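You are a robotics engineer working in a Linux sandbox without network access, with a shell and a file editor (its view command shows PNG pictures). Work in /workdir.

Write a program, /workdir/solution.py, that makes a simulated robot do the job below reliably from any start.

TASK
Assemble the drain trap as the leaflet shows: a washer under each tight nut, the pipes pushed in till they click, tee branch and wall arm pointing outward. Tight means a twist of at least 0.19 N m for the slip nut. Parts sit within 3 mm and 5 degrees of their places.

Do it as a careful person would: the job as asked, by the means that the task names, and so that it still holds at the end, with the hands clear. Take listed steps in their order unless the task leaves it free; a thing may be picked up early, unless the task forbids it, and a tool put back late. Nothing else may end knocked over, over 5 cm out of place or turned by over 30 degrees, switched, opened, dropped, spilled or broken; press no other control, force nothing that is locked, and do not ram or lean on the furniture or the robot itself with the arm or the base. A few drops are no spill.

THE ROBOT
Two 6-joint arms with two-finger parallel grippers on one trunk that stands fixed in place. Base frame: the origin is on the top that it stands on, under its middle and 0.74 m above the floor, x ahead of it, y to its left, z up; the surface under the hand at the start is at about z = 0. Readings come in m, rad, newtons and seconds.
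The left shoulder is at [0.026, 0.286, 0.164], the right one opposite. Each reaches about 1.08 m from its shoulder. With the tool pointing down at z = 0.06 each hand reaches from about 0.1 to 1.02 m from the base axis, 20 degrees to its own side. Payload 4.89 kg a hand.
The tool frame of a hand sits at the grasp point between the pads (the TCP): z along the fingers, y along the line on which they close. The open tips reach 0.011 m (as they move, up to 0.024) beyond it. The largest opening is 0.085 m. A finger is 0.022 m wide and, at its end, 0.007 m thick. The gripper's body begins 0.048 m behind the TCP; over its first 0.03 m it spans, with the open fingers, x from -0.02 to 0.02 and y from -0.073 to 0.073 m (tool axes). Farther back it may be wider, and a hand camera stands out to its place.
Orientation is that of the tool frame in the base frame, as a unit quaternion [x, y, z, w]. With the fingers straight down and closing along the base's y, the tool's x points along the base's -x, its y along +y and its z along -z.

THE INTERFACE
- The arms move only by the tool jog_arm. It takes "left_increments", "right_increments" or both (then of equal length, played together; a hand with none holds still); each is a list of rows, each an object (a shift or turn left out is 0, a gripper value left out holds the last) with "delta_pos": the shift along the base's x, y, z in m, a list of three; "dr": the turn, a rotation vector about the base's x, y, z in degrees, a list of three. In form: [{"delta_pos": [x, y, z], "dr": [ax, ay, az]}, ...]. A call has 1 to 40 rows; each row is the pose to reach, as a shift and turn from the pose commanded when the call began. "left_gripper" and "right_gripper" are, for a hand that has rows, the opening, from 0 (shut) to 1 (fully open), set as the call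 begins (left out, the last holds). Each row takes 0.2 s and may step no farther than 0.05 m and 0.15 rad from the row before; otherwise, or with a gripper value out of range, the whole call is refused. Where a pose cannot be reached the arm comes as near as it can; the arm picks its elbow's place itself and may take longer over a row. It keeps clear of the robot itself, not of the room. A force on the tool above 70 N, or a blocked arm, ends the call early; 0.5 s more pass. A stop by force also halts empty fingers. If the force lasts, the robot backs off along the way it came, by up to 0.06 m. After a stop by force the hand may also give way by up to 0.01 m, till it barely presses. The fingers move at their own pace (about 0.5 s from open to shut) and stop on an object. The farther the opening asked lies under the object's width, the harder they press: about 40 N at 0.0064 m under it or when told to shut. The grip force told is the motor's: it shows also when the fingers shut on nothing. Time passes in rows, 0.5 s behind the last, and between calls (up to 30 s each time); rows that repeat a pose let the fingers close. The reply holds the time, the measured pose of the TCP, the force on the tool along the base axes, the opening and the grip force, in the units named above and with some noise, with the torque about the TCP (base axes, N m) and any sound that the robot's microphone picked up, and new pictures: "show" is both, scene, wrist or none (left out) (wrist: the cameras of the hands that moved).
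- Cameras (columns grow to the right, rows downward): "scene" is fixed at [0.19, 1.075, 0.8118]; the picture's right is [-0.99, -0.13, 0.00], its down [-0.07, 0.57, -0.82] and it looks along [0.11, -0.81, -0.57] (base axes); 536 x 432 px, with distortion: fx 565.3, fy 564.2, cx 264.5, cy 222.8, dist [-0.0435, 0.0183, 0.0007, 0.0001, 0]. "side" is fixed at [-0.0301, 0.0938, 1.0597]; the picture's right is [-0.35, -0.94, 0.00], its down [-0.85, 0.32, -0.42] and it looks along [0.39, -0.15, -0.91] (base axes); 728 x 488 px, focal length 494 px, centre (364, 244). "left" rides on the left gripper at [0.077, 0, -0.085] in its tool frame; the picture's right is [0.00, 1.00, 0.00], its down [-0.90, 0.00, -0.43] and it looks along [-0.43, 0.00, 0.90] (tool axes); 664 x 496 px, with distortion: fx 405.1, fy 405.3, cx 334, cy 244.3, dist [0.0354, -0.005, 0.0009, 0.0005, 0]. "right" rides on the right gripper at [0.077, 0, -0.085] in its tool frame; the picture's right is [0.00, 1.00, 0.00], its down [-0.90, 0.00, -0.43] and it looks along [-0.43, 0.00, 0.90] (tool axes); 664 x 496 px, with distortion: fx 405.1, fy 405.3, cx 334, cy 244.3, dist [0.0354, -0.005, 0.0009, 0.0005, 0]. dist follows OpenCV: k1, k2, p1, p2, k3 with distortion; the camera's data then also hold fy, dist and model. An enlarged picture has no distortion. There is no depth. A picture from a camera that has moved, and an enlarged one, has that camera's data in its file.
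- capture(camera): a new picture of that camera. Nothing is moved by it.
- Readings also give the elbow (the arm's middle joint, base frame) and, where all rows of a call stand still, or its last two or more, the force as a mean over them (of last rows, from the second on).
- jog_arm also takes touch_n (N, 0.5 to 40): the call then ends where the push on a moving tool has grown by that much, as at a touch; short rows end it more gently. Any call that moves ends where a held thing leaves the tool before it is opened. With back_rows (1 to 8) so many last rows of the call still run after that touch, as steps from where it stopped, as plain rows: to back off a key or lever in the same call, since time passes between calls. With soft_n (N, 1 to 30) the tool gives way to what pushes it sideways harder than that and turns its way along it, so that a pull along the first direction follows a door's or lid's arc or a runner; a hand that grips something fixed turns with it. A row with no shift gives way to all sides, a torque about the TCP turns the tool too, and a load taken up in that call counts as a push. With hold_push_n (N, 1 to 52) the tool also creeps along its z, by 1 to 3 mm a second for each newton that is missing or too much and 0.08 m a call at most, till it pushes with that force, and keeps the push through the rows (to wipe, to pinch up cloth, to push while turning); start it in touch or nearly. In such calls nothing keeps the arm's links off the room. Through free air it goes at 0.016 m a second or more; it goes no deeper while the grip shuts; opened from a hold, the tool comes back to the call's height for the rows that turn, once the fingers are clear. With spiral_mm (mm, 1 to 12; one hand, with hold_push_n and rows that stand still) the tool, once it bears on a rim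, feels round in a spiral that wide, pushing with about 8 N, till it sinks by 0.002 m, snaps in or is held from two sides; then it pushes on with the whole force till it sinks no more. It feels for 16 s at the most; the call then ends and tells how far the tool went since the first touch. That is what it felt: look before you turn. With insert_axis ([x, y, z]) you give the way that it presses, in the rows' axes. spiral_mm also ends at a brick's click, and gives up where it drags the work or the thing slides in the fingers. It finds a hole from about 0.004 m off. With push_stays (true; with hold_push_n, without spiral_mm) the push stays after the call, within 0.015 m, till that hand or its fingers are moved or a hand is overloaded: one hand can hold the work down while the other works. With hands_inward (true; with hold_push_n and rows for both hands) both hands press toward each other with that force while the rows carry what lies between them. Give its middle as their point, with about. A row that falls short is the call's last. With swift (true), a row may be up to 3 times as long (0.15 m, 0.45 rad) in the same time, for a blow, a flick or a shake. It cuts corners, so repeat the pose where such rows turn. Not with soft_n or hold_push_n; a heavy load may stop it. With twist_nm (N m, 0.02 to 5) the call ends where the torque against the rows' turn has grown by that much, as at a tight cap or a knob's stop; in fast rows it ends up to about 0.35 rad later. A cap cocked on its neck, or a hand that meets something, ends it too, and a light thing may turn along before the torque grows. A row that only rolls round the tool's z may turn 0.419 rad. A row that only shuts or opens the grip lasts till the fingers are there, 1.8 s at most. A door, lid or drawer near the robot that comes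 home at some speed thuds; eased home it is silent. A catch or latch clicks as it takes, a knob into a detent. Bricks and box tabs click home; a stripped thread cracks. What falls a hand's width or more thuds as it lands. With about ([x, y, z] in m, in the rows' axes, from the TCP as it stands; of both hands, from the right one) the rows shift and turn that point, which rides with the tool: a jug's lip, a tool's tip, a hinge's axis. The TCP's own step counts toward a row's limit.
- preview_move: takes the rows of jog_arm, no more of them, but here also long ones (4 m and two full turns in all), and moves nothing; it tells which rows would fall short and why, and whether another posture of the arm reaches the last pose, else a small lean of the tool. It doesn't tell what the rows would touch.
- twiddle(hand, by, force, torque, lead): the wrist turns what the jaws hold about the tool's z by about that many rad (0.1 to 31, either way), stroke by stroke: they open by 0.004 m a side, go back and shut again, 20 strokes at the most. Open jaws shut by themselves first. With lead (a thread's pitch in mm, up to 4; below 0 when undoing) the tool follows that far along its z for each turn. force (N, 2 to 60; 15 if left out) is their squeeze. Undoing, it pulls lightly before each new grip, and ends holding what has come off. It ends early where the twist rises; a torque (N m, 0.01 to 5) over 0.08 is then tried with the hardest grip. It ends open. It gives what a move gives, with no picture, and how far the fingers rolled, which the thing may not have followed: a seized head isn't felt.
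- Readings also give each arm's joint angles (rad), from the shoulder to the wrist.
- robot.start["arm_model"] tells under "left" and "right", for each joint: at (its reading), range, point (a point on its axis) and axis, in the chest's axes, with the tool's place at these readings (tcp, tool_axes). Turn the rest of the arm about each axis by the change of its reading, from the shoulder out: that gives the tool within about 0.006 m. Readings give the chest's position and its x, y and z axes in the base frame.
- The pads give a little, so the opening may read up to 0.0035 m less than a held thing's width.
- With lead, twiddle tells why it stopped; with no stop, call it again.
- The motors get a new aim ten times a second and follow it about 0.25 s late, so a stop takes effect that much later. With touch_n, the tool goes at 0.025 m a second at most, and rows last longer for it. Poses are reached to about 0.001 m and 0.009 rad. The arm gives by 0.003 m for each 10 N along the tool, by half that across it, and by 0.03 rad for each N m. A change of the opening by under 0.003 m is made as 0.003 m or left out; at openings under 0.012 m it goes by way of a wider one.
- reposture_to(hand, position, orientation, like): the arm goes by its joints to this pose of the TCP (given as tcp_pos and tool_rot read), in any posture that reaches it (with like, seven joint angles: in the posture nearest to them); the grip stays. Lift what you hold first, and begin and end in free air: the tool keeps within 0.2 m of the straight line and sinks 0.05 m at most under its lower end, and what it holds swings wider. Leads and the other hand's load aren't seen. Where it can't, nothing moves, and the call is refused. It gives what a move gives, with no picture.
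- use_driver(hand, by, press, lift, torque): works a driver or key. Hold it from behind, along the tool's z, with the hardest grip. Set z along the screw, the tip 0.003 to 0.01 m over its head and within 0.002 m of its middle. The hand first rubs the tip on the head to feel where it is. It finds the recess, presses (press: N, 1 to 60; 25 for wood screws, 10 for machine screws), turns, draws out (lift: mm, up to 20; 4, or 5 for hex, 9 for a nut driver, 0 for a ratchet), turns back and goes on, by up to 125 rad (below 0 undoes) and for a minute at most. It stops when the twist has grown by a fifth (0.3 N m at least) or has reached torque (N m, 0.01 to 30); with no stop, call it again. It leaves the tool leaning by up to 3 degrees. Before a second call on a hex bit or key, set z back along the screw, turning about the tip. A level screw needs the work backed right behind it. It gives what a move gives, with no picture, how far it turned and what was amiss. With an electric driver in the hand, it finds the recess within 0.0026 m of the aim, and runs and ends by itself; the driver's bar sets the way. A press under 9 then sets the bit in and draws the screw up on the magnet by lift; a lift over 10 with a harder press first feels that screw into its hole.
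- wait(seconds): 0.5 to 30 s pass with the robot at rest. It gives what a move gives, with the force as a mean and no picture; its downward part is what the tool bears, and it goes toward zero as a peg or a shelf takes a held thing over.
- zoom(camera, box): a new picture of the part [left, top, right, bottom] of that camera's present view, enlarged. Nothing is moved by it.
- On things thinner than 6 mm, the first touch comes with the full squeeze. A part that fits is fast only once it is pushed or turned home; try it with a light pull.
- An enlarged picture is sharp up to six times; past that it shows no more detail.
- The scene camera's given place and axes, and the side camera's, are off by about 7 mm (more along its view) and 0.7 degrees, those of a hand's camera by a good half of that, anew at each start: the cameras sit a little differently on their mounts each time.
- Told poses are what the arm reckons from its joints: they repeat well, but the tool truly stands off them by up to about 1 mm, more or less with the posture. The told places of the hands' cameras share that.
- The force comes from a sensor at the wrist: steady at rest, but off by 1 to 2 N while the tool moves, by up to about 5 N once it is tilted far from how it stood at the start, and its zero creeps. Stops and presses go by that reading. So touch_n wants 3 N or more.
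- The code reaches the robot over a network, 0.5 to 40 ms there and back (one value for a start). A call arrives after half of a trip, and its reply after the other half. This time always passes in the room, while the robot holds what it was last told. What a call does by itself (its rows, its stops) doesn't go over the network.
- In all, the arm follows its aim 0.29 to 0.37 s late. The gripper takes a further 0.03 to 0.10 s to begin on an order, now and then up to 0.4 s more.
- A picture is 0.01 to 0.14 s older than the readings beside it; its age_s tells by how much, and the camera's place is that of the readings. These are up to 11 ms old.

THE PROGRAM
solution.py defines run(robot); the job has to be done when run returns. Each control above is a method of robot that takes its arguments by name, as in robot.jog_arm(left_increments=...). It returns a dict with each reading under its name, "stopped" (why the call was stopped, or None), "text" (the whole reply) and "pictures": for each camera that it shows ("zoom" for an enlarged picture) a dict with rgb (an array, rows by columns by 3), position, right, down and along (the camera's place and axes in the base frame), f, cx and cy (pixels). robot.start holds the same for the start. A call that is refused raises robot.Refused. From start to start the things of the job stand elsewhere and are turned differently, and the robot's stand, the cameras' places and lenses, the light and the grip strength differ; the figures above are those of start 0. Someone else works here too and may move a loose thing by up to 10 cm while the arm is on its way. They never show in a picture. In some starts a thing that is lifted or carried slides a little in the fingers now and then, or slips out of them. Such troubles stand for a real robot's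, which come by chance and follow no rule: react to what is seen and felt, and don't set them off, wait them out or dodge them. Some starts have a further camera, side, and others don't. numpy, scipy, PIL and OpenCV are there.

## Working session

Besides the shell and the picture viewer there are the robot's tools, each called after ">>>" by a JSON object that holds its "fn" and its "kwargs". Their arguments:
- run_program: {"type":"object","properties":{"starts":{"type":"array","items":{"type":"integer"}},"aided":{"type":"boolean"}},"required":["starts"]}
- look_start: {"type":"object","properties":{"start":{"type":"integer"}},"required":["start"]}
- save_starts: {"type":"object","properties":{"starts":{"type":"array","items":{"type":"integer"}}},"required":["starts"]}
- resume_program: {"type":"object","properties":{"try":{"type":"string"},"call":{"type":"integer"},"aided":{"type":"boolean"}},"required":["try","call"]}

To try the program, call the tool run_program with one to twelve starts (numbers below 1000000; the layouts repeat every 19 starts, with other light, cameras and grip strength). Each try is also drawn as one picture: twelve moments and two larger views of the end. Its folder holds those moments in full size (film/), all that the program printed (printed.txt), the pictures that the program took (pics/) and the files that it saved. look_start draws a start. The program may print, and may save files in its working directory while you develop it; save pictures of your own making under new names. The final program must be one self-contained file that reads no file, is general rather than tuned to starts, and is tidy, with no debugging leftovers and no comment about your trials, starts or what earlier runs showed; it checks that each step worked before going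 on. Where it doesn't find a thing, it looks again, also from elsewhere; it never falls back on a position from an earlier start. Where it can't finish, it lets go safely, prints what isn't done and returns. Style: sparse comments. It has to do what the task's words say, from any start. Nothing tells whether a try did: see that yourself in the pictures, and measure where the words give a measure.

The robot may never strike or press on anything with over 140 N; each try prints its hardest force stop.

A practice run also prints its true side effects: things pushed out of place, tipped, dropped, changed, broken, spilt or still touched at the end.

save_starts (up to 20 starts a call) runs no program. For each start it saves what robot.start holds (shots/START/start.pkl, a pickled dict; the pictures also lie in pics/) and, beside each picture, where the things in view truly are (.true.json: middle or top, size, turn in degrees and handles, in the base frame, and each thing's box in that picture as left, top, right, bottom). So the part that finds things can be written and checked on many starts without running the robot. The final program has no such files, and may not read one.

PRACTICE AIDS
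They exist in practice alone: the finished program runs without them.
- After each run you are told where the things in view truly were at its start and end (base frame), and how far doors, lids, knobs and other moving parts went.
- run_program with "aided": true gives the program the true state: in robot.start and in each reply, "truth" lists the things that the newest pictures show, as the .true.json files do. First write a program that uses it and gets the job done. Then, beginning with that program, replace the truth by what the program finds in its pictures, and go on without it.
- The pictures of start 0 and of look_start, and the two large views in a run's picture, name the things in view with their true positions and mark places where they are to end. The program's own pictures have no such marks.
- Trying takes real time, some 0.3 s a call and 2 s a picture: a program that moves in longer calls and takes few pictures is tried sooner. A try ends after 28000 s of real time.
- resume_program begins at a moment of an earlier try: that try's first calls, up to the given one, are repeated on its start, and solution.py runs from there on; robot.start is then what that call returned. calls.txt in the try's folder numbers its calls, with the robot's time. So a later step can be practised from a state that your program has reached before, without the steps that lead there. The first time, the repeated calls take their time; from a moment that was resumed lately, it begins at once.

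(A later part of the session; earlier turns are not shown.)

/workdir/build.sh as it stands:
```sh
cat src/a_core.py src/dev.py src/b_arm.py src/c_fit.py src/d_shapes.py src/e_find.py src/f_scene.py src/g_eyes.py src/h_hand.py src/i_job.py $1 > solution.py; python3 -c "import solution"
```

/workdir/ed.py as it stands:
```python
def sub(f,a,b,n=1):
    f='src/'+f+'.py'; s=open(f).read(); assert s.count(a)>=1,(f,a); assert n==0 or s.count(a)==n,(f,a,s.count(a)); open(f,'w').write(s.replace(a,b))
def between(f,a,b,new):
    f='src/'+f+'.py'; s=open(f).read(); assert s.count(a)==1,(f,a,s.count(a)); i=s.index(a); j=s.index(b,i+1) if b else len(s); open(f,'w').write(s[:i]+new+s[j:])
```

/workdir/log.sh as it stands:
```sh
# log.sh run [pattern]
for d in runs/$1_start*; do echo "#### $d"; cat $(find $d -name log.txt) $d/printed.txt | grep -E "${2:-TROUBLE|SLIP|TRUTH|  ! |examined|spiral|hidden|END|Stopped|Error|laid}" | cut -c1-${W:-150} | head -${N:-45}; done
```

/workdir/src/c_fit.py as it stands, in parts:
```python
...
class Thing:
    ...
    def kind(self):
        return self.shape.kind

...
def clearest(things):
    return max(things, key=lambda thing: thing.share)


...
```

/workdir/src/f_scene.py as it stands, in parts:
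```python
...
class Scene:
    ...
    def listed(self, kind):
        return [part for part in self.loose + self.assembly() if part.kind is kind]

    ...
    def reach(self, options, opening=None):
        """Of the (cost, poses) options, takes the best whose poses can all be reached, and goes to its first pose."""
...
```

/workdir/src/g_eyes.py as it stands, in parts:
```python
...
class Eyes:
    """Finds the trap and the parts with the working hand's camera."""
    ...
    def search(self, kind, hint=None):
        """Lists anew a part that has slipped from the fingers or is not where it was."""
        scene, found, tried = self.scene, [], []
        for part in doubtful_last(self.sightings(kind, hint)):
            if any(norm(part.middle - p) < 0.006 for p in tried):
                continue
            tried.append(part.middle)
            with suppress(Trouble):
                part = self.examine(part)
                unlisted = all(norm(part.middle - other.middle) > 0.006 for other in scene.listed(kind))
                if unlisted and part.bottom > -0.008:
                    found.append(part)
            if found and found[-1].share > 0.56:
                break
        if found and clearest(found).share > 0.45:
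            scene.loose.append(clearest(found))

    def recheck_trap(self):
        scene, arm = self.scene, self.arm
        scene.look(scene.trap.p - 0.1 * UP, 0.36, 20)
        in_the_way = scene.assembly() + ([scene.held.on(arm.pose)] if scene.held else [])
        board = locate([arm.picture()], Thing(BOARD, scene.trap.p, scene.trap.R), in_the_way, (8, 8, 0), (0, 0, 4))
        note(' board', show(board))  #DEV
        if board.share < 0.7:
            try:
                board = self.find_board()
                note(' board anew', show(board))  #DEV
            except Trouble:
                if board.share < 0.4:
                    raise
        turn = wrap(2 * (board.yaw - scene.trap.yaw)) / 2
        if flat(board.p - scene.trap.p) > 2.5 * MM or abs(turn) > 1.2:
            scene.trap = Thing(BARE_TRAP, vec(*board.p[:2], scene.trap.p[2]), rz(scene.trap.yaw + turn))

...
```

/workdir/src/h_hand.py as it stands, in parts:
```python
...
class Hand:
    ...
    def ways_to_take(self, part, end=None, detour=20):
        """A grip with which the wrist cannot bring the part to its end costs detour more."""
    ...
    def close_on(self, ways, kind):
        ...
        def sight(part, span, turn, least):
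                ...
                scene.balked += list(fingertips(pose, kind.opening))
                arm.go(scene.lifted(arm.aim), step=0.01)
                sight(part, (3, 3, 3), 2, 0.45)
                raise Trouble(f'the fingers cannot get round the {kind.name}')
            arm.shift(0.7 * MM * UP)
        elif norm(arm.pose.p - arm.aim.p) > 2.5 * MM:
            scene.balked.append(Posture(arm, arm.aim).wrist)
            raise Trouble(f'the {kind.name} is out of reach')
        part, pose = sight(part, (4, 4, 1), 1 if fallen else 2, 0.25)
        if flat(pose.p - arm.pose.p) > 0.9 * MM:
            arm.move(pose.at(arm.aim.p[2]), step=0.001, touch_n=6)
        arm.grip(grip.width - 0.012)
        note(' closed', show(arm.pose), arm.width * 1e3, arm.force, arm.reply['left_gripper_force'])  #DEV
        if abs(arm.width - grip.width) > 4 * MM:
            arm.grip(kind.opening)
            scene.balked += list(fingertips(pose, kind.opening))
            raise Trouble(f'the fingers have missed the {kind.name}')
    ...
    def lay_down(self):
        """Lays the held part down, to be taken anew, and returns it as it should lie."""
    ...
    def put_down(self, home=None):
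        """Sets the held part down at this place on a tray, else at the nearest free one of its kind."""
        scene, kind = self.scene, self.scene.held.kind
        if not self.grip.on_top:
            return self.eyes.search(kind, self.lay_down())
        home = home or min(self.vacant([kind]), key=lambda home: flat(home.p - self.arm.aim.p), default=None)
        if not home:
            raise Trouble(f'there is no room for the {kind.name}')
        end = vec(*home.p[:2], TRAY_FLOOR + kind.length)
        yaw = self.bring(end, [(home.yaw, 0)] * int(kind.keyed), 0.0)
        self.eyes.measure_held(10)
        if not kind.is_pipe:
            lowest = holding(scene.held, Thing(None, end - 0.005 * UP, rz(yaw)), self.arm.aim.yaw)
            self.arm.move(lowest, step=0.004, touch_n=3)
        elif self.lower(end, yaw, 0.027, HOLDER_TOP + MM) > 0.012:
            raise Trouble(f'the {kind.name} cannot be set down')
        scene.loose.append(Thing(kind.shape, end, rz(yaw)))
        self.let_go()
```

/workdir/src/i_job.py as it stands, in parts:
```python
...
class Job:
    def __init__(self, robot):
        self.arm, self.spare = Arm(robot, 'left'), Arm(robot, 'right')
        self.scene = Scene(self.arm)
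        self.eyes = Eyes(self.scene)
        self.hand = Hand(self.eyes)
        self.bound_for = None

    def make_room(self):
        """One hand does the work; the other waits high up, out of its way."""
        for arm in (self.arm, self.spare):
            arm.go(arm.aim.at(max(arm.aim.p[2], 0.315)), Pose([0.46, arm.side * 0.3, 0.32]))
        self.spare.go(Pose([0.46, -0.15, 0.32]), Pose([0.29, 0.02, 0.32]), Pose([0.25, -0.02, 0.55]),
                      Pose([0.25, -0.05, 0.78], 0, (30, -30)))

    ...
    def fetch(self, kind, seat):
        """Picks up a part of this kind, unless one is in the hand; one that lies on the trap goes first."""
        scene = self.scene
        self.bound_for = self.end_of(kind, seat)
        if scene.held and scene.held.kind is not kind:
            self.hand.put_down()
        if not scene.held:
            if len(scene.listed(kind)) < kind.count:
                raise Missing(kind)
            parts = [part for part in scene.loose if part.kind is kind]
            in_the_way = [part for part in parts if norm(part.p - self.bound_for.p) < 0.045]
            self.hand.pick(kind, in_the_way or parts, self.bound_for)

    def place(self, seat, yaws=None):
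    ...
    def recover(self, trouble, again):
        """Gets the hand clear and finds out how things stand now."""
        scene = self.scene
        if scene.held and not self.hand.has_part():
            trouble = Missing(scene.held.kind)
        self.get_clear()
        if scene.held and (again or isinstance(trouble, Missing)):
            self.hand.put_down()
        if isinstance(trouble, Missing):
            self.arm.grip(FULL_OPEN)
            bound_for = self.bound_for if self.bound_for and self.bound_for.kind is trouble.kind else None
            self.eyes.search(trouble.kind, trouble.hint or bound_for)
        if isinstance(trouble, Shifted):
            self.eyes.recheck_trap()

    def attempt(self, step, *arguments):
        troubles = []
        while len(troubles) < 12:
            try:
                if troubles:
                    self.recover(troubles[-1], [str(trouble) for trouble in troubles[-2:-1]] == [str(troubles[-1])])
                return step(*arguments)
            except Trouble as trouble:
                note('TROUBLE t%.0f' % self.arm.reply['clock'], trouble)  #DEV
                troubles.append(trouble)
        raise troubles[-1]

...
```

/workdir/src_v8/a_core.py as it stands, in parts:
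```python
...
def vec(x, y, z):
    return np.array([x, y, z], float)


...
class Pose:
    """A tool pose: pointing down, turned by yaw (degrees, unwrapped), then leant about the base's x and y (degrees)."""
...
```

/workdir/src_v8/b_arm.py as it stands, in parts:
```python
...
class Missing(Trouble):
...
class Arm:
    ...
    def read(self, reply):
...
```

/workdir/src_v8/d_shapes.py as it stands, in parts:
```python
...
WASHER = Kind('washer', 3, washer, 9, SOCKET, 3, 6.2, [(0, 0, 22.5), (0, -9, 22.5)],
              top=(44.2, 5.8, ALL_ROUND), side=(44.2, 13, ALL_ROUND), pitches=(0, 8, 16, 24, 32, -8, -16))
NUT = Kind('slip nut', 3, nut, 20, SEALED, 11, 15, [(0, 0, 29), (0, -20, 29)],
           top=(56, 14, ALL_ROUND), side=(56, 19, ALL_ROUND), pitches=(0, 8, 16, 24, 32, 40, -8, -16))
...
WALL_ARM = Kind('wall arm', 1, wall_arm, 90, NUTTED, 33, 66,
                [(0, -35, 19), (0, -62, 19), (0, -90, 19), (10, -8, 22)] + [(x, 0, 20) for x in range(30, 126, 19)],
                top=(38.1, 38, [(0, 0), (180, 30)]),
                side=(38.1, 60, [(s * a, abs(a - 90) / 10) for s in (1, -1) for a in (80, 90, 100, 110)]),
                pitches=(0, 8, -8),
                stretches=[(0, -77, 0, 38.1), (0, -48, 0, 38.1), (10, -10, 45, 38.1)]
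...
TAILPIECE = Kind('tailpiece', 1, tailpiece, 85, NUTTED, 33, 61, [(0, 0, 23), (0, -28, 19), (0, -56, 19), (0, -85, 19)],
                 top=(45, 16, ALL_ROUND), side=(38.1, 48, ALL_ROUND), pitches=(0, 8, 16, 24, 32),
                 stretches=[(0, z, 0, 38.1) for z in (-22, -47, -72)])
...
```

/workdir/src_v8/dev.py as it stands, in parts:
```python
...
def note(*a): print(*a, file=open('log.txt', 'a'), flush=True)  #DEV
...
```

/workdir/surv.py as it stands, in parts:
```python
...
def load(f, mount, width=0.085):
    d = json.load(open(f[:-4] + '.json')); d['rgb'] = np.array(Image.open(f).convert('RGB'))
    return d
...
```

```bash
cd /workdir && cat > /tmp/e.py <<'EOF'
from ed import *
sub('i_job', '''            if len(scene.listed(kind)) < kind.count:
                raise Missing(kind)
            parts = [part for part in scene.loose if part.kind is kind]
''', '''            parts = [part for part in scene.loose if part.kind is kind]
            if not parts or len(scene.listed(kind)) < kind.count and self.vain_searches < 2:
                raise Missing(kind)
''')
sub('i_job', "        self.bound_for = None\n\n    def make_room", "        self.bound_for, self.vain_searches = None, 0\n\n    def make_room")
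sub('i_job', "            self.eyes.search(trouble.kind, trouble.hint or bound_for)\n", "            self.vain_searches += not self.eyes.search(trouble.kind, trouble.hint or bound_for)\n")
sub('i_job', "        troubles = []\n", "        troubles, self.vain_searches = [], 0\n")
sub('g_eyes', '''        if found and clearest(found).share > 0.45:
            scene.loose.append(clearest(found))
''', '''        if not found or clearest(found).share <= 0.45:
            return False
        scene.loose.append(clearest(found))
        return True
''')
sub('g_eyes', '''"""Lists anew a part that has slipped from the fingers or is not where it was."""''', '''"""Lists anew a part that has slipped from the fingers or is not where it was; False if it is not found."""''')
sub('h_hand', "            return self.eyes.search(kind, self.lay_down())\n", "            self.eyes.search(kind, self.lay_down())\n            return\n")
EOF
python3 /tmp/e.py && bash build.sh; cut -c1-220 jbase.py | head -40; ls *.py; ls shots | head -40
```

```text
import pickle
np.set_printoptions(suppress=True, linewidth=200, precision=2)
def patch(robot):
    st = robot.start
    if 'arm_model' not in st: st['arm_model'] = MODEL0
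    st.setdefault('pictures', {})
    for n in ('left','right'):
        if n not in st['pictures']: st['pictures'][n] = robot.capture(camera=n)['pictures'][n]
MODEL0 = {'left': {'at': [0.24836, 0.0829, 0.0, 1.55125, 1.63433, 1.56923, 0.24731], 'range': [[-2.96706, 2.96706], [-1.65806, 1.95477], [0.0, 0.0], [0.03491, 2.86234], [-1.15192, 4.76475], [-2.96706, 2.96706], [-3.05433
class J:
    def __init__(s, robot):
        patch(robot)
        s.robot = robot; s.L = Arm(s,'left'); s.R = Arm(s,'right')
def truth(robot, name):
    return [t for t in robot.start['truth'] if t['name']==name]
def prepare(j):
    for a in (j.L, j.R):
        up = a.pose.at(max(0.33,a.pose.p[2]))
        way = [up, Pose([0.38, a.side*0.3, 0.34])]
        if a.pose.p[1]*a.side>0.5: way.insert(1,Pose([0.42,a.side*0.55,0.34]))
        a.move(*way)
    a=j.R
    a.move(Pose([0.36,-0.12,0.36]), Pose([0.27,-0.08,0.55]), Pose([0.25,-0.05,0.78],0,[30,-30]))
def settle(a, pose, **kw):
    a.move(pose, rest=2, **kw)
    for i in range(3):
        if np.linalg.norm(a.pose.p-pose.p)<0.00025 and a.pose.turn_to(pose)<0.004: break
        a.jog([pose]*2)
def ringfit(a, c, edges, rad, free=(3,3,1), tilt=0.001, pic=None, reaches=(2,1.2,0.7,0.4,0.4)):
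    pic = pic or a.zoom(c, rad)
    f = Fit(lambda x: [(pic, circle(x[:3], [x[3],x[4],1], *e)) for e in edges], [*c,0,0], [*(np.array(free)*MM),tilt,tilt], np.array(reaches)*MM)
    print('  fit', f.x[:3]*1e3, np.degrees(f.x[3:]), 'share %.2f rms %.3f'%(f.share,f.rms*1e3), np.array(f.parts[:-1]))
    return f.x[:3]
WASH=[(0.022,0,-1,'red'),(0.0197,0,1,'R')]
SOCK=[(0.02475,0,-1),(0.0228,0,1),(0.0194,-0.003,1)]
NUT=[(0.027,0,-1),(0.0203,0,1)]
CAL=np.array( [0.003873, -0.000372, 0.003992, -0.00058, -0.005867, -0.008987, 0.221581, -0.012258, 0.11874, -30.959274, 0.046055, 0.024754, 0.022852, 0.019463, -0.00293] )

def tru(a, *names):
    r = a.robot.capture(camera=a.name)
b_arm_old.py
base.py
before.py
c_fit_old.py
drop.py
e1.py
e10.py
e11.py
e12.py
e13.py
e14.py
e15.py
e2.py
e3.py
e4.py
e5.py
e6.py
e7.py
e8.py
e9.py
ed.py
fall1.py
fall2.py
fall3.py
fall4.py
fin.py
final_v1.py
gen.py
jbase.py
kin.py
lay.py
mont.py
o1.py
picof.py
sim.py
solution.py
surv.py
t1.py
t10.py
t11.py
t12.py
t2.py
t20.py
t21.py
t22.py
t23.py
t24.py
t25.py
t26.py
t27.py
t28.py
t29.py
t3.py
t30.py
t31.py
t32.py
t33.py
t34.py
t35.py
t36.py
t37.py
t38.py
t39.py
t4.py
t5.py
t6.py
t7.py
t8.py
t9.py
tools.py
u1.py
u2.py
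u3.py
u4.py
u5.py
x1.py
x10.py
x2.py
x3.py
x4.py
x5.py
x6.py
x7.py
x8.py
x9.py
y1.py
0
1
10
11
12
13
14
15
16
17
18
2
3
4
5
6
7
8
9
```

```bash
cd /workdir && cat > x11.py <<'EOF'


def run(robot):
    job = Job(robot); scene, arm, hand = job.scene, job.arm, job.hand
    job.make_room()
    job.attempt(job.look_round)
    scene.reach([(0, [Pose([0.28, 0.0, 0.31], -60)])])
    arm.go = lambda *a, **k: None
    nuts = sorted((p for p in scene.loose if p.kind is NUT), key=lambda p: p.p[1])
    washers = sorted((p for p in scene.loose if p.kind is WASHER), key=lambda p: -p.p[1])
    scene.loose = [p for p in scene.loose if p.kind is TAILPIECE]
    for kind, far, sgn in ((NUT, nuts[0], -1), (WASHER, washers[0], 1)):
        print(kind.name, far.p * 1e3)
        for dx in (0.08, 0.04, 0.0, -0.02, -0.04, -0.07):
            row = []
            for dy in (-0.04, 0.0, 0.02, 0.05, 0.08):
                part = Thing(kind.free, far.p + vec(dx, sgn * dy, 0))
                try:
                    row.append('%4.0f' % scene.reach(list(hand.ways_to_take(part)))[0])
                except Trouble:
                    row.append('   -')
            print('dx %3.0f' % (dx * 1e3), ' '.join(row))
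EOF
bash build.sh x11.py; python3 - <<'EOF'
import json,glob
for f in sorted(glob.glob('/workdir/shots/*/pics/*side.true.json'))[:19]:
    th=json.load(open(f))['things']
    tr=[t for t in th if t['name']=='slip nut tray']; n=sorted([t['centre'] for t in th if t['name']=='slip nut'],key=lambda c:c[1])
    print(f.split('/')[3], n[:1], [(t['centre'],t['size'],t['yaw']) for t in tr])
EOF
```

```text
0 [[0.261, -0.414, 0.014]] []
1 [[0.248, -0.38, 0.014]] []
10 [[0.223, -0.398, 0.014]] [([0.278, -0.325, 0.038], [0.25, 0.2, 0.075], -98.0)]
11 [[0.237, -0.39, 0.014]] [([0.292, -0.317, 0.038], [0.25, 0.2, 0.075], -98.0)]
12 [[0.208, -0.432, 0.014]] []
13 [[0.208, -0.428, 0.014]] []
14 [[0.219, -0.404, 0.014]] [([0.275, -0.333, 0.038], [0.25, 0.2, 0.075], -99.0)]
15 [[0.25, -0.405, 0.014]] [([0.281, -0.32, 0.038], [0.25, 0.2, 0.075], -81.0)]
16 [[0.264, -0.455, 0.014]] []
17 [[0.234, -0.376, 0.014]] [([0.275, -0.295, 0.038], [0.25, 0.2, 0.075], -88.0)]
18 [[0.233, -0.368, 0.014]] [([0.277, -0.289, 0.038], [0.25, 0.2, 0.075], -90.0)]
2 [[0.247, -0.404, 0.014]] [([0.288, -0.324, 0.038], [0.25, 0.2, 0.075], -88.0)]
3 [[0.213, -0.378, 0.014]] [([0.272, -0.309, 0.038], [0.25, 0.2, 0.075], -101.0)]
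4 [[0.212, -0.447, 0.014]] [([0.25, -0.365, 0.038], [0.25, 0.2, 0.075], -86.0)]
5 [[0.23, -0.402, 0.014]] [([0.277, -0.325, 0.038], [0.25, 0.2, 0.075], -92.0)]
6 [[0.23, -0.407, 0.014]] [([0.276, -0.329, 0.038], [0.25, 0.2, 0.075], -92.0)]
7 [[0.209, -0.392, 0.014]] []
8 [[0.247, -0.396, 0.014]] [([0.297, -0.321, 0.038], [0.25, 0.2, 0.075], -94.0)]
9 [[0.263, -0.408, 0.014]] []
```

>>> {"fn": "run_program", "kwargs": {"starts": [4], "aided": true}}

```text
start 4: the program ran to its end; ended at 173 s after 1074 calls; force stops 0; side effects: none; picture: runs/062_start4/film.png
truly, at the start (base frame, m): clamped trap bend middle [0.17, -0.09, 0.059], turned 1.0 degrees; slip washer middle [0.197, 0.277, 0.009], turned -89.0 degrees; slip washer middle [0.199, 0.205, 0.009], turned -89.0 degrees; slip washer middle [0.201, 0.133, 0.009], turned -89.0 degrees; slip nut middle [0.201, -0.289, 0.014], turned -86.0 degrees; slip nut middle [0.206, -0.368, 0.014], turned -86.0 degrees; baffle tee middle [0.291, 0.241, 0.059], turned -89.0 degrees; wall arm middle [0.299, -0.349, 0.059], turned -86.0 degrees; slip nut middle [0.212, -0.447, 0.014], turned -86.0 degrees; tailpiece middle [0.294, 0.138, 0.047], turned -89.0 degrees; drain trap leaflet middle [0.484, -0.338, 0.133], turned -92.0 degrees; blue work t-shirt middle [0.477, 0.048, 0.04], its own corners (two of the hem, then the upper outer ends) [[0.36, 0.058, 0.002], [0.488, 0.067, 0.002], [0.376, -0.056, 0.002], [0.404, 0.119, 0.001]], the middle of its top edge [0.611, 0.024, 0.005], 13% lying open; slip nut tray middle [0.25, -0.365, 0.038], turned -86.0 degrees
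truly, at the end (base frame, m): clamped trap bend middle [0.17, -0.09, 0.059], turned 1.0 degrees; slip washer middle [0.197, 0.277, 0.009], turned -89.0 degrees; slip washer middle [0.199, 0.205, 0.009], turned -89.0 degrees; slip washer middle [0.201, 0.133, 0.009], turned -89.0 degrees; slip nut middle [0.201, -0.289, 0.014], turned -86.0 degrees; slip nut middle [0.206, -0.368, 0.014], turned -86.0 degrees; baffle tee middle [0.291, 0.241, 0.059], turned -89.0 degrees; wall arm middle [0.299, -0.349, 0.059], turned -86.0 degrees; slip nut middle [0.212, -0.447, 0.014], turned -86.0 degrees; tailpiece middle [0.294, 0.138, 0.047], turned -89.0 degrees; blue work t-shirt middle [0.477, 0.048, 0.04], its own corners (two of the hem, then the upper outer ends) [[0.36, 0.058, 0.002], [0.488, 0.067, 0.002], [0.376, -0.056, 0.002], [0.404, 0.119, 0.001]], the middle of its top edge [0.611, 0.024, 0.005], 13% lying open; grinding chamber leaflet middle [0.579, -0.165, 0.813], turned -90.0 degrees; slip washer tray middle [0.247, 0.206, 0.015], turned -89.0 degrees
slip nut [ 211.1 -447.4   23.7]
dx  80    8    4    4    5    6
dx  40    0    2    3    4    5
dx   0    1    2    3    6    7
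dx -20   12   11    8    8   12
dx -40   69    -    -    -    -
dx -70    -    -    -    -    -
washer [196.2 277.6  13.7]
dx  80    2    1    1    1    2
dx  40    1    2    2    3    3
dx   0    1    2    3    4    5
dx -20    2    3    4    6    6
dx -40    2    4    4    6    -
dx -70    2    4    6    -    -
```

```bash
cd /workdir && cat >> x7.py <<'EOF'
_search = Eyes.search
def _blind(self, kind, hint=None):
    if any(p.kind is WALL_ARM for p in self.scene.loose):
        note('BLIND'); return False
    return _search(self, kind, hint)
Eyes.search = _blind
EOF
bash build.sh x7.py
```

```text
(no output)
```

>>> {"fn": "resume_program", "kwargs": {"try": "runs/059_start251", "call": 195}}

```text
start 251: the program ran to its end; ended at 815 s after 243 calls; force stops 0; side effects: none; picture: runs/063_start251/film.png
truly, at the start (base frame, m): clamped trap bend middle [0.17, -0.09, 0.059], turned 2.0 degrees; slip washer middle [0.197, 0.277, 0.009], turned -88.0 degrees; slip washer middle [0.199, 0.205, 0.009], turned -88.0 degrees; slip washer middle [0.201, 0.133, 0.009], turned -88.0 degrees; slip nut middle [0.201, -0.289, 0.014], turned -86.0 degrees; slip nut middle [0.206, -0.368, 0.014], turned -86.0 degrees; baffle tee middle [0.291, 0.241, 0.059], turned -88.0 degrees; wall arm middle [0.299, -0.349, 0.059], turned -86.0 degrees; slip nut middle [0.212, -0.446, 0.014], turned -86.0 degrees; tailpiece middle [0.294, 0.138, 0.047], turned -88.0 degrees; blue work t-shirt middle [0.477, 0.049, 0.04], its own corners (two of the hem, then the upper outer ends) [[0.36, 0.059, 0.002], [0.488, 0.067, 0.002], [0.377, -0.055, 0.002], [0.404, 0.119, 0.001]], the middle of its top edge [0.611, 0.025, 0.005], 13% lying open; folded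 work t-shirt middle [0.479, -0.721, 0.037], turned -89.0 degrees; folded work t-shirt middle [0.496, -0.716, 0.017], turned -91.0 degrees; shirt board middle [0.485, -0.717, 0.004], turned -90.0 degrees; drain trap leaflet middle [0.484, -0.338, 0.133], turned -92.0 degrees
truly, at the end (base frame, m): clamped trap bend middle [0.169, -0.088, 0.059], turned 1.0 degrees; slip washer middle [0.124, -0.089, 0.206], turned -89.0 degrees; slip washer middle [0.215, -0.087, 0.12], turned -109.0 degrees; slip washer middle [0.124, -0.088, 0.12], turned -89.0 degrees; slip nut middle [0.123, -0.089, 0.117], turned -80.0 degrees; slip nut middle [0.123, -0.089, 0.203], turned -91.0 degrees; baffle tee middle [0.11, -0.089, 0.149], turned 1.0 degrees; wall arm middle [0.273, -0.086, 0.149], turned 1.0 degrees; slip nut middle [0.215, -0.088, 0.117], turned -159.0 degrees; tailpiece middle [0.123, -0.089, 0.223], turned -82.0 degrees; slip washer tray middle [0.247, 0.206, 0.015], turned -88.0 degrees; grinding chamber leaflet middle [0.579, -0.165, 0.813], turned -90.0 degrees; blue work t-shirt middle [0.477, 0.049, 0.04], its own corners (two of the hem, then the upper outer ends) [[0.36, 0.059, 0.002], [0.488, 0.067, 0.002], [0.377, -0.055, 0.002], [0.404, 0.119, 0.001]], the middle of its top edge [0.611, 0.025, 0.005], 13% lying open
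```

```bash
cd /workdir && grep -E "==|TROUBLE|BLIND|take slip|examined|glance|hidden|short|  no " runs/063_start251/log.txt | cut -c1-170 | head -50; bash build.sh
```

```text
take slip nut [ 206.3 -366.9  151.6] y59.8 l[ 0. -0.] part [ 212.9 -369.    21.8] y-0.0 t0.0 s0.01
TROUBLE t324 the slip nut is not to be found
BLIND
TROUBLE t331 the slip nut is not to be found
BLIND
  no [ 211.7 -446.2   28.4] y-210.0 l[ 0. -0.] cost 1.5 left hand would fall short: row 20, 21, 22 (row 20: the arm would meet the robot's body; short by 0.023 m and 0.26
take slip nut [ 208.2 -447.8  152.1] y30.4 l[-4.1  6.9] part [ 212.5 -445.2   22.6] y0.0 t0.0 s0.85
take slip nut [ 209.2 -447.8   28.5] y29.9 l[-4.1  7. ] part [ 212.2 -445.1   23.5] y-0.0 t0.0 s0.92
TROUBLE t615 the slip nut is not to be found
  glance slip nut 1 [124.2 -90.3 219. ] y1.2 t0.0 s0.00 -> [124.7 -92.5 182.3] y176.0 t159.1 s0.31
  glance slip nut 1 [ 272.2 -379.5   26.7] y-0.0 t0.0 s0.40 -> [ 271.6 -381.6   22. ] y-112.5 t0.8 s0.71
  examined slip nut [ 272.7 -380.8   24. ] y-112.5 t0.9 s0.73
take slip nut [ 272.7 -381.1  152.1] y-52.4 l[ 0.8 -0.4] part [ 272.8 -380.4   23.6] y-112.5 t0.7 s0.79
take slip nut [ 272.9 -380.4   29.6] y-52.5 l[0.5 0.2] part [ 272.6 -380.6   24. ] y-112.5 t0.3 s0.71
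```

>>> {"fn": "run_program", "kwargs": {"starts": [254,255,256,257,258,259]}}

```text
start 254: the program ran to its end; ended at 735 s after 397 calls; force stops 0; side effects: none; picture: runs/064_start254/film.png
truly, at the start (base frame, m): clamped trap bend middle [0.186, -0.02, 0.059], turned 49.0 degrees; slip washer middle [0.242, 0.322, 0.009], turned -90.0 degrees; slip washer middle [0.242, 0.25, 0.009], turned -90.0 degrees; slip washer middle [0.242, 0.178, 0.009], turned -90.0 degrees; slip nut middle [0.23, -0.236, 0.014], turned -98.0 degrees; slip nut middle [0.22, -0.314, 0.014], turned -98.0 degrees; baffle tee middle [0.335, 0.284, 0.059], turned -90.0 degrees; wall arm middle [0.314, -0.315, 0.059], turned -98.0 degrees; slip nut middle [0.209, -0.392, 0.014], turned -98.0 degrees; tailpiece middle [0.335, 0.18, 0.047], turned -90.0 degrees; drain trap leaflet middle [0.512, -0.293, 0.133], turned -93.0 degrees; blue work t-shirt middle [0.527, 0.099, 0.04], its own corners (two of the hem, then the upper outer ends) [[0.41, 0.109, 0.002], [0.538, 0.117, 0.002], [0.426, -0.005, 0.002], [0.454, 0.169, 0.001]], the middle of its top edge [0.661, 0.075, 0.005], 13% lying open; slip washer tray middle [0.29, 0.25, 0.015], turned -90.0 degrees; slip nut tray middle [0.263, -0.32, 0.038], turned -98.0 degrees
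truly, at the end (base frame, m): clamped trap bend middle [0.184, -0.018, 0.059], turned 49.0 degrees; slip washer middle [0.154, -0.052, 0.206], turned -110.0 degrees; slip washer middle [0.214, 0.016, 0.12], turned -110.0 degrees; slip washer middle [0.154, -0.052, 0.12], turned -90.0 degrees; slip nut middle [0.154, -0.053, 0.117], turned -92.0 degrees; slip nut middle [0.215, 0.016, 0.117], turned -112.0 degrees; baffle tee middle [0.145, -0.063, 0.149], turned 49.0 degrees; wall arm middle [0.253, 0.06, 0.149], turned 49.0 degrees; slip nut middle [0.154, -0.053, 0.203], turned -11.0 degrees; tailpiece middle [0.154, -0.053, 0.223], turned -79.0 degrees; slip washer tray middle [0.29, 0.25, 0.015], turned -90.0 degrees; blue work t-shirt middle [0.527, 0.099, 0.04], its own corners (two of the hem, then the upper outer ends) [[0.41, 0.109, 0.002], [0.538, 0.117, 0.002], [0.426, -0.005, 0.002], [0.454, 0.169, 0.001]], the middle of its top edge [0.661, 0.075, 0.005], 13% lying open; grinding chamber leaflet middle [0.629, -0.115, 0.813], turned -90.0 degrees

start 255: the program ran to its end; ended at 715 s after 391 calls; force stops 0; side effects: none; picture: runs/064_start255/film.png
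truly, at the start (base frame, m): clamped trap bend middle [0.218, -0.031, 0.059], turned -140.0 degrees; slip washer middle [0.217, 0.327, 0.009], turned -81.0 degrees; slip washer middle [0.229, 0.256, 0.009], turned -81.0 degrees; slip washer middle [0.241, 0.185, 0.009], turned -81.0 degrees; slip nut middle [0.259, -0.238, 0.014], turned -94.0 degrees; slip nut middle [0.253, -0.317, 0.014], turned -94.0 degrees; baffle tee middle [0.315, 0.304, 0.059], turned -81.0 degrees; wall arm middle [0.348, -0.312, 0.059], turned -94.0 degrees; slip nut middle [0.247, -0.396, 0.014], turned -94.0 degrees; tailpiece middle [0.332, 0.202, 0.047], turned -81.0 degrees; drain trap leaflet middle [0.542, -0.262, 0.133], turned -92.0 degrees; blue work t-shirt middle [0.527, 0.099, 0.04], its own corners (two of the hem, then the upper outer ends) [[0.41, 0.109, 0.002], [0.538, 0.117, 0.002], [0.426, -0.005, 0.002], [0.454, 0.169, 0.001]], the middle of its top edge [0.661, 0.075, 0.005], 13% lying open
truly, at the end (base frame, m): clamped trap bend middle [0.217, -0.029, 0.059], turned -141.0 degrees; slip washer middle [0.252, 0.0, 0.206], turned -98.0 degrees; slip washer middle [0.181, -0.058, 0.12], turned -100.0 degrees; slip washer middle [0.252, 0.0, 0.12], turned -102.0 degrees; slip nut middle [0.252, 0.0, 0.117], turned -90.0 degrees; slip nut middle [0.181, -0.058, 0.117], turned -108.0 degrees; baffle tee middle [0.263, 0.009, 0.149], turned -140.0 degrees; wall arm middle [0.137, -0.096, 0.149], turned -140.0 degrees; slip nut middle [0.252, 0.0, 0.203], turned -95.0 degrees; tailpiece middle [0.252, 0.0, 0.223], turned -83.0 degrees; slip washer tray middle [0.276, 0.263, 0.015], turned -81.0 degrees; blue work t-shirt middle [0.527, 0.099, 0.04], its own corners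 (two of the hem, then the upper outer ends) [[0.41, 0.109, 0.002], [0.538, 0.117, 0.002], [0.426, -0.005, 0.002], [0.454, 0.169, 0.001]], the middle of its top edge [0.661, 0.075, 0.005], 13% lying open; grinding chamber leaflet middle [0.629, -0.115, 0.813], turned -90.0 degrees

start 256: the program ran to its end; ended at 725 s after 393 calls; force stops 0; side effects: none; picture: runs/064_start256/film.png
truly, at the start (base frame, m): clamped trap bend middle [0.273, 0.008, 0.059], turned 167.0 degrees; slip washer middle [0.228, 0.34, 0.009], turned -90.0 degrees; slip washer middle [0.228, 0.268, 0.009], turned -90.0 degrees; slip washer middle [0.228, 0.196, 0.009], turned -90.0 degrees; slip nut middle [0.241, -0.251, 0.014], turned -82.0 degrees; slip nut middle [0.252, -0.329, 0.014], turned -82.0 degrees; baffle tee middle [0.321, 0.301, 0.059], turned -90.0 degrees; wall arm middle [0.343, -0.304, 0.059], turned -82.0 degrees; slip nut middle [0.263, -0.408, 0.014], turned -82.0 degrees; tailpiece middle [0.321, 0.198, 0.047], turned -90.0 degrees; drain trap leaflet middle [0.53, -0.289, 0.133], turned -88.0 degrees; blue work t-shirt middle [0.527, 0.098, 0.04], its own corners (two of the hem, then the upper outer ends) [[0.41, 0.108, 0.002], [0.538, 0.117, 0.002], [0.426, -0.006, 0.002], [0.454, 0.169, 0.001]], the middle of its top edge [0.661, 0.074, 0.005], 13% lying open; slip nut tray middle [0.295, -0.323, 0.038], turned -82.0 degrees; slip washer tray middle [0.276, 0.268, 0.015], turned -90.0 degrees
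truly, at the end (base frame, m): clamped trap bend middle [0.273, 0.009, 0.059], turned 165.0 degrees; slip washer middle [0.318, -0.002, 0.206], turned -130.0 degrees; slip washer middle [0.229, 0.021, 0.12], turned -131.0 degrees; slip washer middle [0.318, -0.002, 0.12], turned -91.0 degrees; slip nut middle [0.318, -0.002, 0.117], turned -77.0 degrees; slip nut middle [0.318, -0.002, 0.203], turned -76.0 degrees; baffle tee middle [0.331, -0.006, 0.149], turned 166.0 degrees; wall arm middle [0.173, 0.035, 0.149], turned 166.0 degrees; slip nut middle [0.229, 0.021, 0.117], turned -97.0 degrees; tailpiece middle [0.318, -0.002, 0.223], turned -83.0 degrees; slip washer tray middle [0.276, 0.268, 0.015], turned -90.0 degrees; blue work t-shirt middle [0.527, 0.098, 0.04], its own corners (two of the hem, then the upper outer ends) [[0.41, 0.108, 0.002], [0.538, 0.117, 0.002], [0.426, -0.006, 0.002], [0.454, 0.169, 0.001]], the middle of its top edge [0.661, 0.074, 0.005], 13% lying open; grinding chamber leaflet middle [0.629, -0.115, 0.813], turned -90.0 degrees

start 257: the program ran to its end; ended at 772 s after 407 calls; force stops 0; side effects: none; picture: runs/064_start257/film.png
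truly, at the start (base frame, m): clamped trap bend middle [0.264, -0.019, 0.059], turned 175.0 degrees; slip washer middle [0.248, 0.329, 0.009], turned -91.0 degrees; slip washer middle [0.248, 0.257, 0.009], turned -91.0 degrees; slip washer middle [0.247, 0.185, 0.009], turned -91.0 degrees; slip nut middle [0.245, -0.241, 0.014], turned -98.0 degrees; slip nut middle [0.234, -0.319, 0.014], turned -98.0 degrees; baffle tee middle [0.341, 0.289, 0.059], turned -91.0 degrees; wall arm middle [0.329, -0.32, 0.059], turned -98.0 degrees; slip nut middle [0.223, -0.398, 0.014], turned -98.0 degrees; tailpiece middle [0.34, 0.185, 0.047], turned -91.0 degrees; drain trap leaflet middle [0.52, -0.254, 0.133], turned -88.0 degrees; blue work t-shirt middle [0.527, 0.098, 0.04], its own corners (two of the hem, then the upper outer ends) [[0.41, 0.108, 0.002], [0.538, 0.117, 0.002], [0.426, -0.006, 0.002], [0.454, 0.169, 0.001]], the middle of its top edge [0.661, 0.074, 0.005], 13% lying open; slip nut tray middle [0.278, -0.325, 0.038], turned -98.0 degrees
truly, at the end (base frame, m): clamped trap bend middle [0.263, -0.017, 0.059], turned 174.0 degrees; slip washer middle [0.309, -0.021, 0.206], turned -91.0 degrees; slip washer middle [0.217, -0.012, 0.12], turned -112.0 degrees; slip washer middle [0.309, -0.022, 0.12], turned -92.0 degrees; slip nut middle [0.217, -0.012, 0.117], turned -93.0 degrees; slip nut middle [0.309, -0.021, 0.117], turned -94.0 degrees; baffle tee middle [0.322, -0.023, 0.149], turned 175.0 degrees; wall arm middle [0.16, -0.007, 0.149], turned 175.0 degrees; slip nut middle [0.309, -0.021, 0.203], turned -113.0 degrees; tailpiece middle [0.309, -0.021, 0.223], turned -89.0 degrees; slip washer tray middle [0.295, 0.256, 0.015], turned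 -91.0 degrees; blue work t-shirt middle [0.527, 0.098, 0.04], its own corners (two of the hem, then the upper outer ends) [[0.41, 0.108, 0.002], [0.538, 0.117, 0.002], [0.426, -0.006, 0.002], [0.454, 0.169, 0.001]], the middle of its top edge [0.661, 0.074, 0.005], 13% lying open; grinding chamber leaflet middle [0.629, -0.115, 0.813], turned -90.0 degrees

start 258: the program ran to its end; ended at 722 s after 393 calls; force stops 0; side effects: none; picture: runs/064_start258/film.png
truly, at the start (base frame, m): clamped trap bend middle [0.186, -0.024, 0.059], turned 69.0 degrees; slip washer middle [0.252, 0.341, 0.009], turned -88.0 degrees; slip washer middle [0.255, 0.269, 0.009], turned -88.0 degrees; slip washer middle [0.257, 0.197, 0.009], turned -88.0 degrees; slip nut middle [0.259, -0.233, 0.014], turned -98.0 degrees; slip nut middle [0.248, -0.311, 0.014], turned -98.0 degrees; baffle tee middle [0.347, 0.306, 0.059], turned -88.0 degrees; wall arm middle [0.343, -0.312, 0.059], turned -98.0 degrees; slip nut middle [0.237, -0.39, 0.014], turned -98.0 degrees; tailpiece middle [0.35, 0.203, 0.047], turned -88.0 degrees; drain trap leaflet middle [0.531, -0.291, 0.133], turned -92.0 degrees; blue work t-shirt middle [0.527, 0.098, 0.04], its own corners (two of the hem, then the upper outer ends) [[0.41, 0.108, 0.002], [0.538, 0.117, 0.002], [0.426, -0.006, 0.002], [0.454, 0.169, 0.001]], the middle of its top edge [0.661, 0.074, 0.005], 13% lying open; slip washer tray middle [0.303, 0.271, 0.015], turned -88.0 degrees; slip nut tray middle [0.292, -0.317, 0.038], turned -98.0 degrees
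truly, at the end (base frame, m): clamped trap bend middle [0.185, -0.022, 0.059], turned 69.0 degrees; slip washer middle [0.169, -0.065, 0.206], turned -110.0 degrees; slip washer middle [0.202, 0.021, 0.12], turned -127.0 degrees; slip washer middle [0.169, -0.065, 0.12], turned -108.0 degrees; slip nut middle [0.201, 0.021, 0.117], turned -92.0 degrees; slip nut middle [0.169, -0.065, 0.117], turned -92.0 degrees; baffle tee middle [0.164, -0.078, 0.149], turned 69.0 degrees; wall arm middle [0.222, 0.075, 0.149], turned 69.0 degrees; slip nut middle [0.169, -0.065, 0.203], turned -112.0 degrees; tailpiece middle [0.169, -0.065, 0.223], turned -82.0 degrees; slip washer tray middle [0.303, 0.271, 0.015], turned -88.0 degrees; blue work t-shirt middle [0.527, 0.098, 0.04], its own corners (two of the hem, then the upper outer ends) [[0.41, 0.108, 0.002], [0.538, 0.117, 0.002], [0.426, -0.006, 0.002], [0.454, 0.169, 0.001]], the middle of its top edge [0.661, 0.074, 0.005], 13% lying open; grinding chamber leaflet middle [0.629, -0.115, 0.813], turned -90.0 degrees

start 259: the program ran to its end; ended at 765 s after 412 calls; force stops 0; side effects: none; picture: runs/064_start259/film.png
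truly, at the start (base frame, m): clamped trap bend middle [0.172, -0.064, 0.059], turned 61.0 degrees; slip washer middle [0.181, 0.276, 0.009], turned -91.0 degrees; slip washer middle [0.179, 0.204, 0.009], turned -91.0 degrees; slip washer middle [0.178, 0.132, 0.009], turned -91.0 degrees; slip nut middle [0.191, -0.275, 0.014], turned -84.0 degrees; slip nut middle [0.199, -0.354, 0.014], turned -84.0 degrees; baffle tee middle [0.273, 0.236, 0.059], turned -91.0 degrees; wall arm middle [0.291, -0.332, 0.059], turned -84.0 degrees; slip nut middle [0.208, -0.432, 0.014], turned -84.0 degrees; tailpiece middle [0.271, 0.132, 0.047], turned -91.0 degrees; blue work t-shirt middle [0.477, 0.049, 0.04], its own corners (two of the hem, then the upper outer ends) [[0.36, 0.059, 0.002], [0.488, 0.067, 0.002], [0.377, -0.055, 0.002], [0.404, 0.119, 0.001]], the middle of its top edge [0.611, 0.025, 0.005], 13% lying open; folded work t-shirt middle [0.479, -0.721, 0.037], turned -89.0 degrees; folded work t-shirt middle [0.496, -0.716, 0.017], turned -91.0 degrees; shirt board middle [0.485, -0.717, 0.004], turned -90.0 degrees; slip washer tray middle [0.227, 0.203, 0.015], turned -91.0 degrees
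truly, at the end (base frame, m): clamped trap bend middle [0.171, -0.063, 0.059], turned 61.0 degrees; slip washer middle [0.148, -0.103, 0.206], turned -110.0 degrees; slip washer middle [0.193, -0.022, 0.12], turned -111.0 degrees; slip washer middle [0.148, -0.103, 0.12], turned -91.0 degrees; slip nut middle [0.148, -0.103, 0.117], turned -78.0 degrees; slip nut middle [0.193, -0.022, 0.117], turned -18.0 degrees; baffle tee middle [0.141, -0.114, 0.149], turned 61.0 degrees; wall arm middle [0.223, 0.027, 0.149], turned 59.0 degrees; slip nut middle [0.148, -0.103, 0.203], turned -158.0 degrees; tailpiece middle [0.148, -0.103, 0.223], turned -83.0 degrees; slip washer tray middle [0.227, 0.203, 0.015], turned -91.0 degrees; grinding chamber leaflet middle [0.579, -0.165, 0.813], turned -90.0 degrees; blue work t-shirt middle [0.477, 0.049, 0.04], its own corners (two of the hem, then the upper outer ends) [[0.36, 0.059, 0.002], [0.488, 0.067, 0.002], [0.377, -0.055, 0.002], [0.404, 0.119, 0.001]], the middle of its top edge [0.611, 0.025, 0.005], 13% lying open
```

```bash
cd /workdir; bash log.sh 064 "TROUBLE|  ! |examined|spiral|hidden|END|Stopped|Error|laid|Not done" | grep -v snap
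```

```text
#### runs/064_start254
END 0 t735 real 625
#### runs/064_start255
END 0 t715 real 622
#### runs/064_start256
END 0 t724 real 619
#### runs/064_start257
END 0 t772 real 631
#### runs/064_start258
END 0 t722 real 631
#### runs/064_start259
hidden tailpiece
END 0 t765 real 647
```

```bash
cd /workdir && grep -E "^trap|board|turned|placed|==|take wall|held|closed" runs/064_start259/log.txt | sed -n '/== tee/,/== washer on the tee/p;/^trap/p' | cut -c1-150; for r in 254 255 256 257 258; do grep -E "^trap| board \[|turned" runs/064_start$r/log.txt | cut -c1-100; done
```

```text
trap [171.2 -64.8 118.6] y60.6 t0.0 s0.00
== tee t394 real 371
 board [170.1 -63.2 118.6] y60.7 t0.0 s0.87
 closed [273.2 221.  114.7] y-136.1 l[-0.1  0.1] 48.5 [-0.9  0.7  1.1] 43.5
 held [203.2 -90.4 259. ] y-119.7 t0.5 s0.75 change [ 1.8 -0.7  0.4]
 held [ 148.1 -103.5  251.3] y-119.3 t0.1 s0.75 change [-0.2  0.2 -0.5]
 placed [ 148.1 -103.3  206.4] y-119.2 t0.2 s0.81 off [0.2 0.3 2.5]
 closed [ 148.5 -103.3  206.4] y16.1 l[ 0.  -0.3] 48.5 [-0.9  0.9  1.1] 43.6
 turned [ 147.8 -103.5  206.4] y-119.3 t0.0 s0.00 goal -119.4
 placed [ 147.9 -103.2  204.9] y-119.0 t0.2 s0.84 off [-0.2  0.1 -1.5]
== room for the wall arm t462 real 430
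 closed [271.3 131.5  96.3] y-60.3 l[ 0. -0.] 43.2 [-1.3  0.4  1. ] 40.8
 held [271.7 221.1 225. ] y0.2 t0.2 s0.89 change [-0.2 -0.4 -0.3]
 held [272.  222.1 129.7] y0.2 t0.2 s0.90 change [ 0.1 -0.1  0.3]
== wall arm t495 real 453
 board [169.9 -63.3 118.6] y60.7 t0.0 s0.98
take wall arm [ 284.5 -275.   159.2] y-83.7 l[-0.   0.2] part [ 284.8 -273.6   96.2] y-83.8 t0.0 s1.00
take wall arm [ 284.8 -273.5   81.7] y-83.7 l[-0.   0.2] part [ 284.8 -274.3   96. ] y-83.6 t0.0 s0.61
 closed [ 284.8 -273.5   81.9] y-83.7 l[-0.   0.2] 38.1 [-0.8  0.4  0.9] 44.0
 held [221.9  24.4 241.7] y60.2 t0.5 s0.74 change [ 1.4 -0.1 -2.1]
 held [192.9 -22.6 230.9] y60.7 t0.2 s0.74 change [ 0.  -0.1  0.2]
 placed [192.7 -23.6 186.1] y60.9 t0.6 s0.83 off [-0.2 -0.5  1.9]
take wall arm [192.9 -22.4 248.3] y60.7 l[0.5 0.1] part [192.9 -23.7 186.6] y61.1 t0.0 s0.77
take wall arm [193.3 -24.1 171.8] y61.2 l[-0.1  0.1] part [193.1 -23.6 186.5] y62.0 t0.0 s0.48
 closed [193.1 -24.2 172.2] y61.2 l[0.3 0.2] 38.1 [-2.   1.   1.6] 43.1
 turned [193.1 -23.6 186.5] y62.0 t0.0 s0.00 goal 60.6
 placed [192.5 -23.7 185.1] y59.5 t0.5 s0.86 off [-0.3 -0.1 -1. ]
== washer on the tee t565 real 503
trap [185.  -19.1 118.9] y48.8 t0.0 s0.00
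 board [183.7 -17.1 118.9] y48.8 t0.0 s0.87
 turned [153.5 -52.2 206.7] y-131.3 t0.0 s0.00 goal -131.2
 board [183.9 -17.1 118.9] y48.6 t0.0 s0.83
 turned [214.1  16.6 187.4] y50.1 t0.0 s0.00 goal 48.8
trap [218.1 -31.3 118.2] y-139.6 t0.0 s0.00
 board [216.9 -29.8 118.2] y-140.5 t0.0 s0.86
 turned [252.7  -0.9 205.8] y40.1 t0.0 s0.00 goal 40.4
 board [216.9 -29.5 118.2] y-140.5 t0.0 s0.72
 turned [181.9 -59.2 184.5] y-139.9 t0.0 s0.00 goal -139.6
trap [272.5   8.1 119.7] y166.5 t0.0 s0.00
 board [272.3   9.9 119.7] y165.6 t0.0 s0.81
 turned [317.5  -1.8 206.9] y-13.6 t0.0 s0.00 goal -13.5
 board [272.3   9.9 119.7] y165.6 t0.0 s0.82
 turned [228.7  20.9 186.1] y167.4 t0.0 s0.00 goal 166.5
trap [263.3 -20.3 119. ] y174.8 t0.0 s0.00
 board [262.6 -18.3 119. ] y173.9 t0.0 s0.98
 turned [308.1 -23.  206.6] y-5.4 t0.0 s0.00 goal -5.2
 board [262.6 -18.4 119. ] y173.9 t0.0 s0.88
 turned [217.2 -13.1 186.2] y-155.3 t0.0 s0.00 goal 174.8
 turned [217.3 -13.4 187.3] y175.8 t0.0 s0.00 goal 174.8
trap [187.2 -24.4 118.8] y69.6 t0.0 s0.00
 board [185.5 -22.6 118.8] y69.5 t0.0 s0.96
 turned [169.3 -65.8 206.2] y-110.5 t0.0 s0.00 goal -110.5
 board [185.7 -23.1 118.8] y69.5 t0.0 s0.87
 turned [202.2  20.2 186.6] y69.4 t0.0 s0.00 goal 69.5
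```

```bash
cd /workdir && python3 - <<'EOF'
import re,glob
for d in sorted(glob.glob('runs/05[6-9]_*')+glob.glob('runs/06[0-4]_*')):
    try: L=open(d+'/log.txt').read()
    except: continue
    if '== wall arm' not in L: continue
    s=L[L.index('== wall arm'):]; s=s[:s.index('== washer on the tee')] if '== washer on the tee' in s else s
    lines=s.splitlines()
    i=max((i for i,l in enumerate(lines) if 'turned' in l), default=None)
    if i is None: continue
    goal=float(lines[i].split()[-1])
    def y(l):
        m=re.findall(r'y(-?\d+\.\d) t\S+ s(\S+)',l)[-1]; return '%5.1f(%s)'%((float(m[0])-goal+180)%360-180,m[1])
    before=[l for l in lines[:i] if l.startswith(' placed')][-1]; takes=[l for l in lines[:i] if l.startswith('take')][-2:]
    after=[l for l in lines[i:] if l.startswith(' placed')]
    print(d[5:], y(before), y(takes[0]), y(takes[1]), '->', y(after[-1]) if after else '')
EOF
```

```text
056_start210  -0.7(1.00)  -0.6(0.89)  -0.1(0.53) ->  -0.6(0.87)
056_start211  -0.4(0.94)  -0.4(0.92)  -0.5(0.54) ->  -0.1(0.94)
056_start212  -0.2(0.87)  -0.2(0.85)   0.1(0.60) ->  -0.4(0.84)
056_start213   0.4(0.91)   0.4(0.96)   1.1(0.52) ->  -0.6(0.91)
056_start214  -0.6(0.98)  -0.6(0.97)  -0.4(0.48) ->  -0.2(0.96)
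057_start215  -0.1(0.77)   0.1(0.73)  -0.2(0.63) ->   0.2(0.82)
057_start217   0.0(0.80)  -0.2(0.77)  -0.5(0.52) ->   0.5(0.86)
057_start218   0.7(0.82)   0.8(0.75)   0.9(0.58) ->   0.0(0.84)
057_start219  -0.1(0.83)   0.2(0.77)   0.8(0.51) ->  -0.4(0.76)
057_start230  -0.1(0.94)  -0.1(0.94)   0.1(0.62) ->  -0.5(0.97)
059_start216  -0.1(0.89)   0.0(0.86)   0.9(0.42) ->  -0.3(0.85)
059_start250   0.1(0.86)   0.0(0.77)  -0.6(0.57) ->   0.0(0.88)
059_start252   0.2(1.00)   0.3(0.99)   0.3(0.59) ->   0.3(1.00)
059_start253  -0.6(0.84)  -0.6(0.78)   0.8(0.62) ->  -1.1(0.84)
060_start251  -0.1(0.91)   0.1(0.89)   0.4(0.44) ->   0.1(0.83)
064_start254   1.1(0.89)   1.3(0.90)   1.7(0.41) ->   0.0(0.87)
064_start255  -0.3(0.93)  -0.3(0.80)  -0.3(0.61) ->   0.3(0.91)
064_start256   0.6(0.87)   0.7(0.84)   0.9(0.53) ->  -0.7(0.88)
064_start257   0.4(0.83)   0.5(0.80)   1.0(0.49) ->  -0.6(0.87)
064_start258  -0.2(0.92)  -0.2(0.89)  -0.1(0.45) ->  -0.1(0.93)
064_start259   0.3(0.83)   0.5(0.77)   1.4(0.48) ->  -1.1(0.86)
```

```bash
cd /workdir && python3 - <<'EOF'
from ed import *
sub('h_hand', "sight(part, (4, 4, 1), 1 if fallen else 2, 0.25)", "sight(part, (4, 4, 1), 1 if fallen else 0, 0.25)")
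sub('g_eyes', "abs(turn) > 1.2:", "abs(turn) > 0.6:")
EOF
bash build.sh
```

```text
(no output)
```

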